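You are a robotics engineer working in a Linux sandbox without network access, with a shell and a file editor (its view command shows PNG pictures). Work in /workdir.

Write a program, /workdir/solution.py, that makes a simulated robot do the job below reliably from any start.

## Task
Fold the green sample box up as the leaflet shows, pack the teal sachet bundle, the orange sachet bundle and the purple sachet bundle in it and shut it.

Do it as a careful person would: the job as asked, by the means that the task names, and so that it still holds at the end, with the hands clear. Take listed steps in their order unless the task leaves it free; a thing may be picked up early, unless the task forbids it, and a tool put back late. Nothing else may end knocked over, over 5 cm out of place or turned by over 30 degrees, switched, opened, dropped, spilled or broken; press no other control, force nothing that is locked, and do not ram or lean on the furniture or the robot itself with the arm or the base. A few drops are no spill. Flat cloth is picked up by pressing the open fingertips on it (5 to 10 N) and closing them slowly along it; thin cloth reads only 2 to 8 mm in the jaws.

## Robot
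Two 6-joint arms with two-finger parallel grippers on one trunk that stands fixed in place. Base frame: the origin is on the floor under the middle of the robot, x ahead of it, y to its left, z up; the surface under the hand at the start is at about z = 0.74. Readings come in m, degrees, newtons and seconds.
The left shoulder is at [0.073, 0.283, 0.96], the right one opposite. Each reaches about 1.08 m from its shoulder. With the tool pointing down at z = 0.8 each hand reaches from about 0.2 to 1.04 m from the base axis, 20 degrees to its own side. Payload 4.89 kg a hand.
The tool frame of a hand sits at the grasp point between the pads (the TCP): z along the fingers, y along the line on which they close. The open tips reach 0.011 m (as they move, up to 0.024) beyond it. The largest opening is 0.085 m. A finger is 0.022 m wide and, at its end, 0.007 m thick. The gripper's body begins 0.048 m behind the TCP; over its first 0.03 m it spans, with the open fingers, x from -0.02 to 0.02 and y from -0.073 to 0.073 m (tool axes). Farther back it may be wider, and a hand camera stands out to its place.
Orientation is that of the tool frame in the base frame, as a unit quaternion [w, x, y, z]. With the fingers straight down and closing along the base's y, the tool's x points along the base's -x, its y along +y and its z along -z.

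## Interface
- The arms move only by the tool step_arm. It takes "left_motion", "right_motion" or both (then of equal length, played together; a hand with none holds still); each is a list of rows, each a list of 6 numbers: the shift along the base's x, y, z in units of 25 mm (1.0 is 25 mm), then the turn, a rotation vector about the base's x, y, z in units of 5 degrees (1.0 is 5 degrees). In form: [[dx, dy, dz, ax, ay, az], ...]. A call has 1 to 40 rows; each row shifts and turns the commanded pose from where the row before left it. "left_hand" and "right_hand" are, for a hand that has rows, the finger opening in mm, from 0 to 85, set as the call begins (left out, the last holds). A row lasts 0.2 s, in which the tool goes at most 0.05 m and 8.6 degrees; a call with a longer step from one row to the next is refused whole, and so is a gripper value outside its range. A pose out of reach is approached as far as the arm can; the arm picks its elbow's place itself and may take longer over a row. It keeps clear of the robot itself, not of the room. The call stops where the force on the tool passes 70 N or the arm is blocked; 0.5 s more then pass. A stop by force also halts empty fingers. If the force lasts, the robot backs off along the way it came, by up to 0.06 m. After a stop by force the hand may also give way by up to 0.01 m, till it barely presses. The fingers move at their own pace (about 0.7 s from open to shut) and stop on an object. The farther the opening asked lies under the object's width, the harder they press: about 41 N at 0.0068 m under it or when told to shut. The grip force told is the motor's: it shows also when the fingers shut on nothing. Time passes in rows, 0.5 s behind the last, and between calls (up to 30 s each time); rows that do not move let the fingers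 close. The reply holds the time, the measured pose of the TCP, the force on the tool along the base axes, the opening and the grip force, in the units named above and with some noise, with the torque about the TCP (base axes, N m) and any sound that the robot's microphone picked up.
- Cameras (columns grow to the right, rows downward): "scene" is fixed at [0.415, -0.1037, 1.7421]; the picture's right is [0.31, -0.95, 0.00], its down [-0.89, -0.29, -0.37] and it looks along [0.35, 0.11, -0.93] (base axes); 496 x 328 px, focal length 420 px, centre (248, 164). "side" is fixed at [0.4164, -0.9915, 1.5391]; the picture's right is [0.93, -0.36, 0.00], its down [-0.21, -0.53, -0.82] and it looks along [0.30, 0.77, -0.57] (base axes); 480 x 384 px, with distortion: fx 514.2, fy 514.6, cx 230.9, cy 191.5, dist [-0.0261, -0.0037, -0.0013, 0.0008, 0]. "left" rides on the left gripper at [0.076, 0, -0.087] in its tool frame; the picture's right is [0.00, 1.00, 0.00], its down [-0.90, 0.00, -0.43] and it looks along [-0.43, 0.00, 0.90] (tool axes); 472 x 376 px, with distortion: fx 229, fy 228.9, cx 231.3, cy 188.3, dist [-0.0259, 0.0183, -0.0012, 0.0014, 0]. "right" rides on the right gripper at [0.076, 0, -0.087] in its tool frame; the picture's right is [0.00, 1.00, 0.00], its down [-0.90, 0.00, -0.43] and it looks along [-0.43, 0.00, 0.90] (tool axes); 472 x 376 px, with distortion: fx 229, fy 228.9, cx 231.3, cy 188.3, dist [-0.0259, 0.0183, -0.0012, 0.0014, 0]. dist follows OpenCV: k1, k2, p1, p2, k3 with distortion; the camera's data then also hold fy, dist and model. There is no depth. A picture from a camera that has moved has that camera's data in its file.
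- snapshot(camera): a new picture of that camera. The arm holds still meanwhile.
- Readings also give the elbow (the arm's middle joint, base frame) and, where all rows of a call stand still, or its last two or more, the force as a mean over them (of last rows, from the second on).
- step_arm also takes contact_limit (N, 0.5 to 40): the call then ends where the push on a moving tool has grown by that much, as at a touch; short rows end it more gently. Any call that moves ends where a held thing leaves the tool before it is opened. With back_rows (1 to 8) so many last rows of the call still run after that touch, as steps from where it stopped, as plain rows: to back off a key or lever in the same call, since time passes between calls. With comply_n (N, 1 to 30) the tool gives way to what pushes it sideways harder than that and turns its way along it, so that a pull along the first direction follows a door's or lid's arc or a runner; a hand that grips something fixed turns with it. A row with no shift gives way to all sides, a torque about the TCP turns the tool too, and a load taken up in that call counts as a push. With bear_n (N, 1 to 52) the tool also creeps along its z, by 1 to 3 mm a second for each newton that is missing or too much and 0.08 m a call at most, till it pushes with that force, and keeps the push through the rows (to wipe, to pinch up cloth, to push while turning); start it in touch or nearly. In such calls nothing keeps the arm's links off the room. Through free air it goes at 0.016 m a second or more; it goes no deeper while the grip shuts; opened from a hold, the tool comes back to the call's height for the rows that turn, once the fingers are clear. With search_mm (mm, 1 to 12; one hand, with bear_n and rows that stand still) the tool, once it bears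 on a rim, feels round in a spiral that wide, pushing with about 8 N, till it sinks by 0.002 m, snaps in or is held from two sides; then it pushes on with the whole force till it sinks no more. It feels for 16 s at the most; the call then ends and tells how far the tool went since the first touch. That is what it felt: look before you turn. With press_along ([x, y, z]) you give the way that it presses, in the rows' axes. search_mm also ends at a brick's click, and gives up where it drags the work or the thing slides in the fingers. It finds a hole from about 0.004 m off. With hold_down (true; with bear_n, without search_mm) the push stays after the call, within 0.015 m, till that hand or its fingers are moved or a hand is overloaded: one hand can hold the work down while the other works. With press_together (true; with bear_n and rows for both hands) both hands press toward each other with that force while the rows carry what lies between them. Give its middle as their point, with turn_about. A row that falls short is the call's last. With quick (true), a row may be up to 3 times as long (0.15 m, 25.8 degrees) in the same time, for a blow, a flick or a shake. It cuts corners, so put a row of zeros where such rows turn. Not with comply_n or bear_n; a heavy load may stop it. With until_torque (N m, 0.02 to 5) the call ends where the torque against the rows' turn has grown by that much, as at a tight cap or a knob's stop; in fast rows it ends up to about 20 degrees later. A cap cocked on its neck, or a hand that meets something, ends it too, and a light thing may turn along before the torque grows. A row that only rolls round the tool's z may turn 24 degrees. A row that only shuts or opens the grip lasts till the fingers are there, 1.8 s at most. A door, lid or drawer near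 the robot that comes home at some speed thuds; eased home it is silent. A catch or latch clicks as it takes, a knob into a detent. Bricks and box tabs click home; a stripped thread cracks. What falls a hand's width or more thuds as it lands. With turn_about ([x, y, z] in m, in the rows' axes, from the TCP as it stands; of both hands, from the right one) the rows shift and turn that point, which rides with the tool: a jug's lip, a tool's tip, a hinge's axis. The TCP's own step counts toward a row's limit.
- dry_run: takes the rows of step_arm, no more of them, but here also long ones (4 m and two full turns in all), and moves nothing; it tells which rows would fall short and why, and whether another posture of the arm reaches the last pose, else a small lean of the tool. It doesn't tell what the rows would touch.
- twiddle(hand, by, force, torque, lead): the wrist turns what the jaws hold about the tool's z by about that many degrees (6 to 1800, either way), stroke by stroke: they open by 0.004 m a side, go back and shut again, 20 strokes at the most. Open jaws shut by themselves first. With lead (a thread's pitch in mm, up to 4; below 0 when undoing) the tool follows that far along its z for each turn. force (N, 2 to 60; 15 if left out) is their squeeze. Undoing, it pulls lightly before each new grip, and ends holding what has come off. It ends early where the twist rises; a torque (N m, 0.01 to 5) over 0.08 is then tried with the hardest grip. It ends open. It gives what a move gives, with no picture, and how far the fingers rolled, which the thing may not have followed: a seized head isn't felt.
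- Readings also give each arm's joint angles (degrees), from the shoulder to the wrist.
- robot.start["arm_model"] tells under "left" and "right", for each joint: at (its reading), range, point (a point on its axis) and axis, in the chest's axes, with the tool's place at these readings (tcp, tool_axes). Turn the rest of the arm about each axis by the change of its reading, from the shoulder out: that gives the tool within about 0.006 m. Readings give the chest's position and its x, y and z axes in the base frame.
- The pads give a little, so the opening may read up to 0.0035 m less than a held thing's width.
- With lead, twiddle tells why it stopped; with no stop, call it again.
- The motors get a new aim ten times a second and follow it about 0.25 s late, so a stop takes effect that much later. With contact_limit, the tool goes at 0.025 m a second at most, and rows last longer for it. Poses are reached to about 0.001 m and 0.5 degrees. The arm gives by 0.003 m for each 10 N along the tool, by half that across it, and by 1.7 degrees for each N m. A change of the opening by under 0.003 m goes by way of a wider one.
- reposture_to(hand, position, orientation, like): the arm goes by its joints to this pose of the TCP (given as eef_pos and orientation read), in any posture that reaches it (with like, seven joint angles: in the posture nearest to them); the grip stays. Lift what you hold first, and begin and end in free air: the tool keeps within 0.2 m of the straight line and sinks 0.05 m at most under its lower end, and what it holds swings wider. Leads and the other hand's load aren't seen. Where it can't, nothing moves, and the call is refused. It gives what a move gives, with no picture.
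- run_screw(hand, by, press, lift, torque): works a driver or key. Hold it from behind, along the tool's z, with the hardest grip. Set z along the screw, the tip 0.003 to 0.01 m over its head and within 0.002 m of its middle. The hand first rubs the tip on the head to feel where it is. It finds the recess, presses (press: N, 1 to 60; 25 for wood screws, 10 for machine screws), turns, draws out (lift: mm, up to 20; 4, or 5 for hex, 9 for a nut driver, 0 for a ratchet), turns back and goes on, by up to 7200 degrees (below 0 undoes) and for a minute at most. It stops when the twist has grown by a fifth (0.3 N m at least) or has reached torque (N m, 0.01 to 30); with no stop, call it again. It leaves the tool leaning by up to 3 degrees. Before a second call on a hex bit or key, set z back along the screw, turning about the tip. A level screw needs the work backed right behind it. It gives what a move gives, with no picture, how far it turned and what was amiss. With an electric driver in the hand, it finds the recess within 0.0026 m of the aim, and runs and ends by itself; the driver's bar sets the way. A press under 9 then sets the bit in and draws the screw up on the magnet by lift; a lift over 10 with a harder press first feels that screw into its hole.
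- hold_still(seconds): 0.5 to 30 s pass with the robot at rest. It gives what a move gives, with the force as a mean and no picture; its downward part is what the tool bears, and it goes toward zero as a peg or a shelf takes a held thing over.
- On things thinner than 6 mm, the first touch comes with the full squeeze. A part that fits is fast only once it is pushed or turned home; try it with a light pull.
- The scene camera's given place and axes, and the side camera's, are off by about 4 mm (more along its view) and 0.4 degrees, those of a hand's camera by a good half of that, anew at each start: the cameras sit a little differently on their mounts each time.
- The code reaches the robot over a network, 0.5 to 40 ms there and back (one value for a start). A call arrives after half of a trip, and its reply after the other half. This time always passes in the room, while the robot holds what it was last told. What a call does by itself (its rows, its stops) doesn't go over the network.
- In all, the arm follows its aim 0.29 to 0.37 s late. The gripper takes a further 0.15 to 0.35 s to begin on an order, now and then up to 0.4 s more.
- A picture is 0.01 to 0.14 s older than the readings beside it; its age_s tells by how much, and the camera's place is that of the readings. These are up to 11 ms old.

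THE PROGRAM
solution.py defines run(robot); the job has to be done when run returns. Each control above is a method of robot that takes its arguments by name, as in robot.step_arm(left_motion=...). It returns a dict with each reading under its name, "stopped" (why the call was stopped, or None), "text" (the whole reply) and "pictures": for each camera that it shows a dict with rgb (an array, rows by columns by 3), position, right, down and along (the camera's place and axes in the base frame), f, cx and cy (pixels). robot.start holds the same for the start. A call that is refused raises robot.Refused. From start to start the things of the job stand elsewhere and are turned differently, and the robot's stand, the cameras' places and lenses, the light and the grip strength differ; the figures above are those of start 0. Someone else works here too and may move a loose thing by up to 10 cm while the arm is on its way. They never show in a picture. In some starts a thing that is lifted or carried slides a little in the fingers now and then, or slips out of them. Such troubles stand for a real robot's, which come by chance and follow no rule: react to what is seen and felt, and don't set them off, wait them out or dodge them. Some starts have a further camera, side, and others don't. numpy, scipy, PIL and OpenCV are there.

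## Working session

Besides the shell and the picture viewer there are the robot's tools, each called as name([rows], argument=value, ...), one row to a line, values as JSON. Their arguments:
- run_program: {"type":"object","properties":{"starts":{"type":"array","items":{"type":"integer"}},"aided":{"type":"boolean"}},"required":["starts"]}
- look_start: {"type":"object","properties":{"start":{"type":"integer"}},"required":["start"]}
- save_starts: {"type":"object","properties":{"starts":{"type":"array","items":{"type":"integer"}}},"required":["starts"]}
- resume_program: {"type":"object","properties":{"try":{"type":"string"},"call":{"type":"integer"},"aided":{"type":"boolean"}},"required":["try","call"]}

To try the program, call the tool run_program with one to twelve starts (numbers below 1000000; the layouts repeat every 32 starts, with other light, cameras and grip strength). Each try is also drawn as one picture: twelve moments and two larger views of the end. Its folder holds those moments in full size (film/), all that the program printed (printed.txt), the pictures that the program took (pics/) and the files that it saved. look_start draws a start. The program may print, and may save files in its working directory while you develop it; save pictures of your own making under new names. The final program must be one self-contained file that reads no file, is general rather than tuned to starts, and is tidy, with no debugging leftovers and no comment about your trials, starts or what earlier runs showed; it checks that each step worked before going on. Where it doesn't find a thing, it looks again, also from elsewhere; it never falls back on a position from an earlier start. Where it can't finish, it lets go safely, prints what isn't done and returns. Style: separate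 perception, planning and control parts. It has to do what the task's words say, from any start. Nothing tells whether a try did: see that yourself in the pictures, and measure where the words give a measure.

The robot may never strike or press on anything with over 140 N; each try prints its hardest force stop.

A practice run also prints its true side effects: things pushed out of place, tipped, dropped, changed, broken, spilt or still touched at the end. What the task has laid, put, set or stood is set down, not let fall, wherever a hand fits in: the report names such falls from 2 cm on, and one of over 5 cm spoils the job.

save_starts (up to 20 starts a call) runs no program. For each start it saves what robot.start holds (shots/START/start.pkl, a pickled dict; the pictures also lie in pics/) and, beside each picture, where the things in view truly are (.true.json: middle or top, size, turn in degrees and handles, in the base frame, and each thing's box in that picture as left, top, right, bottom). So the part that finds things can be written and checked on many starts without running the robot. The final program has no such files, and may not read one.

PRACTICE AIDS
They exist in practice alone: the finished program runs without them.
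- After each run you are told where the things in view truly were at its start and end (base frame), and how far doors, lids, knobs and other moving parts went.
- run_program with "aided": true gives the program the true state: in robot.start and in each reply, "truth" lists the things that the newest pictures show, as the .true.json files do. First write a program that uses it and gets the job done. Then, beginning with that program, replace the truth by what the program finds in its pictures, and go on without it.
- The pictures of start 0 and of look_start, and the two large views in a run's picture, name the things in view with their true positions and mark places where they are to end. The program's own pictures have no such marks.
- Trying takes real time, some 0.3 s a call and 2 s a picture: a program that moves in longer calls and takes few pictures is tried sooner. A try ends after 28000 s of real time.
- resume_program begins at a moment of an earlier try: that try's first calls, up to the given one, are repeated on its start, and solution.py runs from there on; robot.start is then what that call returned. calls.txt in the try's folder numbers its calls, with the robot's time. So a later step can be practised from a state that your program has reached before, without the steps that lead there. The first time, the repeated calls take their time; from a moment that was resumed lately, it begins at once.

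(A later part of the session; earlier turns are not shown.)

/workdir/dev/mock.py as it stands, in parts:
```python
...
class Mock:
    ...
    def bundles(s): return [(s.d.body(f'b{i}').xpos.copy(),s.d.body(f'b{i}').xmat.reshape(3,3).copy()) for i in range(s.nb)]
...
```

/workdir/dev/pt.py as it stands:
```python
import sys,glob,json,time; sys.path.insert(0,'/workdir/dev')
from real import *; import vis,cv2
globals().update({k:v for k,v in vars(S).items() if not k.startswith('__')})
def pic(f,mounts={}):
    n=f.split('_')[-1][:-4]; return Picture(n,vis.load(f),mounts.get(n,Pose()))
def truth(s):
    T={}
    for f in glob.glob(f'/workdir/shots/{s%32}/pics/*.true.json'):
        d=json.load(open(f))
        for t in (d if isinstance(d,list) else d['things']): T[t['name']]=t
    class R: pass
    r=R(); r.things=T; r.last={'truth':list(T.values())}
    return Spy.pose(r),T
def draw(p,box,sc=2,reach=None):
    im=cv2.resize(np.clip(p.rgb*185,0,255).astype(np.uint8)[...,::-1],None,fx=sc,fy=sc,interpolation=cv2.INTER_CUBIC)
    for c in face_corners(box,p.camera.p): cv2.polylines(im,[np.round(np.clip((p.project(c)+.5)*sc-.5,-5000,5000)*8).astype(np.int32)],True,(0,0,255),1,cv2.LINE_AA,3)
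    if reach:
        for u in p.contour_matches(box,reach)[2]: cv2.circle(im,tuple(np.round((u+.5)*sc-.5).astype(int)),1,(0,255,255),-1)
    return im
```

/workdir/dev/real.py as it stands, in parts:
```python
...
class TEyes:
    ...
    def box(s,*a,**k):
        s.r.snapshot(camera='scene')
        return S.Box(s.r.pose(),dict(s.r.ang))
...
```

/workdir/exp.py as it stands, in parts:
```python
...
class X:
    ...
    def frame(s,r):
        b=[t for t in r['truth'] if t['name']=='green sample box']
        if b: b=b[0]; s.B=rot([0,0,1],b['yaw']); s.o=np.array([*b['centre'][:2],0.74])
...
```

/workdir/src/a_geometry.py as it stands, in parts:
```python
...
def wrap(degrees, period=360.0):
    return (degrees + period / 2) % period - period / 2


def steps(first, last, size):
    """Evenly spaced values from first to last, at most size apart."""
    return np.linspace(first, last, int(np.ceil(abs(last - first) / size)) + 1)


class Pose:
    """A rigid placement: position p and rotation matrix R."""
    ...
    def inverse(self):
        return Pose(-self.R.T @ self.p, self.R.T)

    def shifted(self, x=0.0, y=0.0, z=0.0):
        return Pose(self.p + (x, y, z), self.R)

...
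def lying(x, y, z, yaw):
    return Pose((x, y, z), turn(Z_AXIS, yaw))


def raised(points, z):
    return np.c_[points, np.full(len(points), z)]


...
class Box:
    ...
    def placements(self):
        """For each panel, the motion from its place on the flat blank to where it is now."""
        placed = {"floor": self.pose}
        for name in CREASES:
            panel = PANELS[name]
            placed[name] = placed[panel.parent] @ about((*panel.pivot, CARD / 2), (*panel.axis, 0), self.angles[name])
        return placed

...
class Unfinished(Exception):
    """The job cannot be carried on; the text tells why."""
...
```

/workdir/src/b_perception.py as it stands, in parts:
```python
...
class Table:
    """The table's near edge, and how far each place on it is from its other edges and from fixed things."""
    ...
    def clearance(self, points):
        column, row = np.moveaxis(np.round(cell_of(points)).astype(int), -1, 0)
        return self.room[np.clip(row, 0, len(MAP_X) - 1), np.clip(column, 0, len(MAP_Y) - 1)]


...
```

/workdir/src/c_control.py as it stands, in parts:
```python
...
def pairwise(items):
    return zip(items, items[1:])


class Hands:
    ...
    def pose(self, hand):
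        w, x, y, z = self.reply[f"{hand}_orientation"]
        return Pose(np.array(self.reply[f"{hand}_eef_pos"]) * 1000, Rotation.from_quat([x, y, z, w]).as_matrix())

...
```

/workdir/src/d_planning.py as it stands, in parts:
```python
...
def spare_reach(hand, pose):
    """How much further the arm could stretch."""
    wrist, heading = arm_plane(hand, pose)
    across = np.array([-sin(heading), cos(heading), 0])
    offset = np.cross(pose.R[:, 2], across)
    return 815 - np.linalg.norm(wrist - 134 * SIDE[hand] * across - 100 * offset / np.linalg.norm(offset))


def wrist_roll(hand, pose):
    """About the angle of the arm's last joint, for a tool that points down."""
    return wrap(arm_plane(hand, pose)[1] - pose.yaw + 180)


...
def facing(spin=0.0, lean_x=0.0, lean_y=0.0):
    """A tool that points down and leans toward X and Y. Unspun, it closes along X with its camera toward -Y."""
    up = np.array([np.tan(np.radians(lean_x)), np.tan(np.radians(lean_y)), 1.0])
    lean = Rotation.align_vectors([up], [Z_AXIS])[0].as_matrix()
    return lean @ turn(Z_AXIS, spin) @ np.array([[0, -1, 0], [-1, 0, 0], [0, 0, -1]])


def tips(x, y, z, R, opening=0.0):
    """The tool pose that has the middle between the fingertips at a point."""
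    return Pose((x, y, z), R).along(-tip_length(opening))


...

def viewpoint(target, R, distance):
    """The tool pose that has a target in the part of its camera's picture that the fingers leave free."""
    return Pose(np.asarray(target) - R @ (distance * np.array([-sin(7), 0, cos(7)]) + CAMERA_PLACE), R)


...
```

```bash
cd /workdir; cp -r src /workdir/dev/src_old; python3 - <<'E'
import re
p='src/d_planning.py'; s=open(p).read()
a=s.index('def viewpoint(target'); 
s=s[:a]+'''VIEWS = {                                 # the right camera's place, and its tool's spin and leans
    "overview": ((170, -260, 340), (0, 22, -28)),
    "oblique": ((250, -160, 340), (50, 24, -14)),
    "lookout": ((235, -35, 340), (90, 14, 0)),
    "wide": ((400, -230, 380), (-15, 0, -22)),
}


def viewpoint(hand, view):
    """The tool pose for one of the views; those of the left hand are mirror images."""
    s = SIDE[hand]
    (x, y, z), (spin, lean_x, lean_y) = VIEWS[view]
    R = facing(s * spin, s * lean_x, lean_y)
    return Pose((s * x, y, z) - R @ CAMERA_PLACE, R)


# ======================================================================================
# Planning: sliding the blank and moving the bundles, in the base frame
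# ======================================================================================

BUNDLE_ROOM = 60.0                        # from a bundle's middle to whatever moves past it
HOVER = 70.0                              # of a hand over its grasp, when it looks


def folding_edge(table):
    """The place of the blank at which its front wall juts out over the table's edge."""
    return lying(table.edge + 67, 0, TABLE_Z, -90)


def work_place(table):
    """The place of the box at which both hands reach all round it."""
    return lying(min(table.edge + 80, 740), 0, TABLE_Z, -90)


def is_near(pose, goal, x, y, yaw):
    return bool(np.all(np.abs(leg(pose, goal)[[0, 1, 5]]) < (x, y, yaw)))


@dataclass
class Pocket:
    """An inner corner of the blank's outline into which the shut fingers fit."""
    point: tuple
    outward: tuple
    spin: float

    def tool(self, gap=0.0, z=0.0):
        return tips(*(np.array(self.point) + gap * np.array(self.outward)), z, facing(self.spin))


def cages(sense):
    """Pairs of pockets in which two fingers have the blank caught and can turn it this way (+1 or -1)."""
    def by_ear(s, t):
        return Pocket((159.5 * s, 63.5 * t), (s, t), 0)

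    def by_wing(s):
        return Pocket((127.5 * s, 111), (1.3 * s, 0.45), 90)

    s = -sense
    return [(by_ear(s, 1), by_ear(-s, -1)), (by_wing(s), by_ear(-s, -1)), (by_wing(s), by_wing(-s)),
            (Pocket((-104.5 * s, 211), (-s, 1), 0), by_ear(s, -1))]


BLANK_MIDDLE = np.array([0.0, 45.0, 0.0])
BLANK_RIM = raised(np.vstack([panel.rim(12.0)[0] for panel in PANELS.values()]), 0)
HAND_ROOM = raised([(s * x, y) for s in (-1, 1) for x, y in ((285, -10), (285, 45), (230, 70), (170, 90))]
                   + [(x, 224) for x in (150, 200, 250)], 0)


def blank_route(start, goal, turning_point, swing):
    """Places of the blank: to a turning point, round by swing and on to the goal; straight if there is no such point."""
    first, last = np.r_[start(BLANK_MIDDLE)[:2], start.yaw], np.r_[goal(BLANK_MIDDLE)[:2], start.yaw + swing]
    corners = [first, last] if turning_point is None else [first, np.r_[turning_point, first[2]], np.r_[turning_point, last[2]], last]
    route = [start]
    for a, b in pairwise(corners):
        for part in steps(0, 1, 12 / max(np.linalg.norm((b - a) * (1, 1, 4)), 1))[1:]:
            x, y, yaw = a + part * (b - a)
            route.append(lying(x, y, TABLE_Z, yaw) @ Pose(-BLANK_MIDDLE))
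    return route


@dataclass
class Stroke:
    """A part of a route through which the blank is led with the fingers in one pair of pockets."""
    places: list
    pockets: dict                         # by hand
    overhang: float                       # how far a finger gets beyond the table's edge


def longest_stroke(route, sense, table):
    strokes = []
    for cage in cages(sense):
        pockets = dict(zip(SIDE, sorted(cage, key=lambda pocket: -route[0]((*pocket.point, 0))[1])))
        ahead = route[min(len(route) - 1, 12)]
        for hand, pocket in pockets.items():
            pocket.spin = min(pocket.spin, pocket.spin - 180, key=lambda spin: abs(wrist_roll(hand, ahead @ Pose(R=facing(spin)))))
        stroke, fingers = Stroke([], pockets, 0.0), {hand: pocket.tool() for hand, pocket in pockets.items()}
        for place in route:
            tools = {hand: place @ finger for hand, finger in fingers.items()}
            overhang = table.edge - min(tool.p[0] for tool in tools.values())
            if overhang > 110 or tools["left"].p[1] - tools["right"].p[1] < 170 or any(
                    spare_reach(hand, tool.shifted(z=40)) < 14 or abs(wrist_roll(hand, tool)) > 160 for hand, tool in tools.items()):
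                break
            stroke.places.append(place)
            stroke.overhang = max(stroke.overhang, overhang)
        strokes.append(stroke)
    return max(strokes, key=lambda stroke: len(stroke.places) - stroke.overhang / 30)


def swept(route):
    """A tree of the points that the blank passes on a route and that the hands need at its end."""
    return cKDTree(np.vstack([place(BLANK_RIM) for place in route] + [route[-1](HAND_ROOM)]))


def in_the_way(bundles, points):
    return [colour for colour, pose in bundles.items() if points.query(pose.p)[0] < BUNDLE_ROOM]


def plan_slide(start, table, bundles):
    """The best route of the blank to the table's edge, and its first stroke."""
    goal = folding_edge(table)
    swing = wrap(goal.yaw - start.yaw)
    swings = [swing, swing - 360 * np.sign(swing)] if abs(swing) > 130 else [swing]
    points = [None, start(BLANK_MIDDLE)[:2]] + list(product(table.edge + np.arange(70, 171, 25), (-130, -60, 0, 60, 130)))
    room = min(14, table.clearance(start(BLANK_RIM)).min() - 1)
    support = min(table.edge + 60, start(BLANK_MIDDLE)[0] - 1)
    options = []
    for swing, point in product(swings, points):
        route = blank_route(start, goal, point, swing)
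        if all(table.clearance(place(BLANK_RIM)).min() >= room and place(BLANK_MIDDLE)[0] >= support for place in route):
            options.append((len(route) + 30 * len(in_the_way(bundles, swept(route))), route, 1 if swing > 0 else -1))
    best = np.inf, None, None
    for cost, route, sense in sorted(options, key=lambda option: option[0]):
        strokes, rest = [], route
        while len(rest) > 1 and len(strokes) < 4 and cost < best[0]:
            strokes.append(longest_stroke(rest, sense, table))
            cost += 30 + strokes[-1].overhang / 2
            rest = rest[max(len(strokes[-1].places) - 1, 0):]
        if len(rest) == 1 and cost < best[0]:
            best = cost, route, strokes[0]
    if best[1] is None:
        raise Unfinished("the blank cannot be slid to the table's edge")
    return best[1:]


@dataclass
class Grasp:
    hand: str
    seat: Pose                            # under the bundle's middle, turned so that the jaws close along its X
    tool: Pose                            # in the frame of the seat
    width: float
    opening: float


def hand_balls(opening):
    """Rows of middle and radius of balls that cover a hand, in its tool frame."""
    jaws = [(0, s * y, z, r) for s in (-1, 1) for y, z, r in ((opening / 2 + 3, 10, 7), (opening / 2 + 9, -20, 10), (50, -62, 22))]
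    return np.array(jaws + [(0, 0, -90, 45), (0, 0, -160, 50), (84, 0, -87, 24), (-38, 0, -110, 18)])


def standing_card(box):
    """A tree of points on those parts of the box that stand up from the table."""
    points = []
    for name, placed in box.placements().items():
        rim = raised(PANELS[name].rim(8.0)[0], CARD / 2)
        points += [placed(rim + part * (rim.mean(axis=0) - rim)) for part in (0, 0.25, 0.5, 0.75)]
    points = np.vstack(points)
    return cKDTree(points[points[:, 2] > TABLE_Z + 10])


def plan_grasp(bundle, others, box, for_packing):
    """The best way to take a bundle with the fingertips at half its height, or None."""
    card, grasps = standing_card(box), []
    spins, leans = ((90, 270), (14, 24)) if for_packing else ((0, 90, 180, 270), (8, 20, 32, 42))
    for hand, spin, lean, play in product(SIDE, spins, leans, (20, 10)):
        width = BUNDLE[1 if spin % 180 else 0]
        grasp = Grasp(hand, bundle @ lying(0, 0, 0, spin), tips(0, 0, 9 + 11 * sin(lean), facing(0, 0, -lean), width),
                      width, min(width + play, 85))
        tool, balls = grasp.seat @ grasp.tool, hand_balls(grasp.opening)
        fingers = tool([(x, s * (grasp.opening / 2 + thick), 20) for x in (-11, 0, 11) for s in (-1, 1) for thick in (0, 9)])
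        gaps = [np.max(np.abs(other.inverse()(fingers)[:, :2]) - BUNDLE[:2] / 2, axis=1).min() for other in others]
        gap = min(*gaps, *(card.query(tool(balls[:, :3]))[0] - balls[:, 3]), 8)
        spare, roll = spare_reach(hand, tool.shifted(z=HOVER)), abs(wrist_roll(hand, tool))
        if gap > 0 and spare > 12 and roll < 150:
            grasps.append((3 * gap + 0.4 * min(spare, 50) + play - lean / 2 - roll / 8 - 3 * width - SIDE[hand] * bundle.p[1] / 20, grasp))
    return max(grasps, key=lambda grasp: grasp[0])[1] if grasps else None


def plan_parking(grasp, others, box, table, keep_off):
    """The nearest seat, clear of a tree of points, from which a bundle can later be taken for packing."""
    spots = MAP_POINTS[::5, ::5].reshape(-1, 3)
    spots = spots[(spots[:, 0] > table.edge + 60) & (table.clearance(spots) > 60) & (keep_off.query(spots)[0] > BUNDLE_ROOM + 16)]
    lengthwise = lying(0, 0, 0, 90 * (grasp.width == BUNDLE[1]))
    for spot in sorted(spots, key=lambda spot: np.linalg.norm(spot - grasp.seat.p)):
        seat = Pose(spot, grasp.seat.R)
        if (all(np.linalg.norm(spot - other.p) > 115 for other in others)
                and spare_reach(grasp.hand, (seat @ grasp.tool).shifted(z=HOVER)) > 20
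                and abs(wrist_roll(grasp.hand, seat @ grasp.tool)) < 160
                and plan_grasp(seat.shifted(x=20) @ lengthwise, others, box, for_packing=True)):
            return seat
    raise Unfinished("there is no free place for a bundle")


def way_round(stand, point, z):
    """Places by which a bundle or a hand gets from beside the box to a point without meeting the lid."""
    x, y, _ = stand.inverse()(point)
    beside = np.sign(x) * np.clip(abs(x), 200 if y < 0 else 270, 270)
    return [stand((beside, -15, z))] + ([stand((beside, y, z))] if y > 20 and abs(x) < 270 else [])
'''
open(p,'w').write(s)
E
cat > dev/t3.py <<'E'
from pt import *
for s in (range(32) if len(sys.argv)<2 else map(int,sys.argv[1:])):
    P=[pic(f'/workdir/shots/{s}/pics/000_{c}.png') for c in('scene','left','right')]; tp,T=truth(s); t0=time.time()
    B={c:lying(*np.array(T[c+' sachet bundle']['centre'][:2])*1000,740,T[c+' sachet bundle']['yaw']) for c in('teal','orange','purple')}
    out=''
    tb=Table(P,Box(tp),B); goal=folding_edge(tb); pose=tp
    try:
      for it in range(12):
        there=is_near(pose,goal,1,1,1)
        route,st=([pose],None) if there else plan_slide(pose,tb,B)
        tree=swept(route); oth=lambda c:[B[k] for k in B if k!=c]
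        bl=in_the_way(B,tree)+[c for c in B if not plan_grasp(B[c],oth(c),Box(pose),True)]
        if bl:
            for c in bl:
                g=plan_grasp(B[c],oth(c),Box(pose),False)
                if g:
                    q=plan_parking(g,oth(c),Box(pose),tb,tree); out+=f' {c[0]}{g.hand[0]}{g.width:.0f}/{g.opening:.0f}/{np.degrees(np.arccos(-g.tool.R[2,2])):.0f}>{np.linalg.norm(q.p-B[c].p):.0f}({q.p[0]:.0f},{q.p[1]:.0f})'; B[c]=Pose(q.p,B[c].R); break
            else: out+=' NOGRASP'; break
            continue
        if there: break
        pk=st.pockets
        out+=f" [{pk['left'].point[0]:.0f},{pk['left'].point[1]:.0f} {pk['right'].point[0]:.0f},{pk['right'].point[1]:.0f} {len(st.places)}/{len(route)} o{st.overhang:.0f}]"; pose=st.places[-1]
      else: out+=' LOOP'
    except Unfinished as e: out+=' '+str(e)
    print(s,f'{tp.yaw:.0f} e{tb.edge:.0f}',out,f'{time.time()-t0:.0f}s')
E
cd dev; timeout 570 python3 t3.py 2>&1 | tail -40
```

```text
0 -75 e578  tl52/72/8>40(800,220) pr52/72/8>29(940,-280) [-160,-64 160,64 9/9 o0] 4s
1 -81 e626  [-160,-64 160,64 7/7 o0] 1s
2 144 e626  tl52/72/8>38(800,340) [160,-64 -128,111 22/55 o62] [-160,-64 104,211 35/35 o14] 5s
3 -65 e570  pr52/72/8>107(660,-360) [-160,-64 160,64 14/14 o0] 2s
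4 150 e574  tl52/72/8>161(780,300) ol52/72/8>47(880,220) [160,-64 -128,111 19/56 o12] [-160,-64 104,211 32/32 o0] 6s
5 -105 e578  pr52/72/8>92(960,-220) [-160,64 160,-64 13/13 o0] 3s
6 123 e626  [160,-64 -128,111 26/62 o65] [-160,-64 104,211 32/32 o9] 5s
7 -47 e574  ol52/72/8>58(660,360) [-104,211 160,-64 19/19 o0] 2s
8 -110 e578  [-160,64 160,-64 11/11 o0] 1s
9 -107 e574  tl52/72/8>32(760,320) pr52/72/8>55(820,-320) ol69/85/20>62(940,340) [-160,64 160,-64 12/12 o0] 6s
10 -84 e630  ol52/72/8>84(840,260) [-160,-64 160,64 9/9 o0] 2s
11 96 e626  ol52/72/8>183(700,460) pr52/72/8>20(760,-360) [160,-64 -128,111 39/73 o53] [-160,-64 104,211 33/33 o26] 20s
12 98 e678  tl52/72/8>175(740,380) ol52/72/42>191(1020,240) [160,-64 -128,111 39/78 o80] [-160,-64 104,211 29/34 o48] [-128,111 128,111 6/6 o0] 19s
13 93 e574  tl52/72/8>56(660,360) [160,-64 -128,111 37/72 o2] [-160,-64 104,211 34/34 o0] 10s
14 -126 e574  ol52/72/8>146(740,340) [-160,-64 104,211 21/21 o0] 2s
15 119 e578  tl52/72/8>138(940,240) pr52/72/8>48(860,-400) [160,-64 -128,111 37/71 o11] [-160,-64 104,211 32/32 o0] 14s
16 -102 e582  ol69/85/20>66(940,400) [-160,64 160,-64 12/12 o0] 3s
17 99 e626  ol52/72/8>166(820,300) [160,-64 -128,111 36/71 o49] [-160,-64 104,211 34/34 o30] 10s
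18 -67 e574  pr52/72/8>34(940,-180) [-160,-64 160,64 13/13 o0] 2s
19 -60 e582  tl52/72/8>27(780,280) [-104,211 160,-64 16/16 o0] 2s
20 -101 e578  ol52/72/8>35(780,280) [-160,64 160,-64 13/13 o0] 2s
21 -91 e574  [-160,64 160,-64 15/15 o0] 1s
22 -67 e630  [-128,111 128,111 10/10 o0] 1s
23 -115 e578  [-160,64 160,-64 14/14 o0] 1s
24 98 e574  ol52/72/8>231(900,260) pr69/85/32>65(980,-440) [128,111 -160,-64 54/89 o3] [-104,211 160,-64 33/33 o0] 13s
25 51 e622  pr52/72/8>31(820,-360) ol52/72/42>33(1020,220) [128,111 -160,-64 25/62 o62] [-104,211 160,-64 32/32 o13] 12s
26 -128 e622  tl52/72/8>41(820,280) [-160,-64 104,211 17/17 o0] 2s
27 -83 e574  tl52/72/8>78(760,320) [-160,-64 160,64 13/13 o0] 3s
28 -86 e574  pr52/72/8>45(780,-280) [-160,-64 160,64 10/10 o0] 2s
29 116 e578  pr52/72/8>34(800,-320) [160,-64 -128,111 31/65 o11] [-160,-64 104,211 32/32 o0] 7s
30 -82 e630  pr52/72/8>29(800,-340) [-160,-64 160,64 6/6 o0] 2s
31 -75 e586  tl52/72/8>54(820,220) [-160,-64 160,64 15/15 o0] 2s
```

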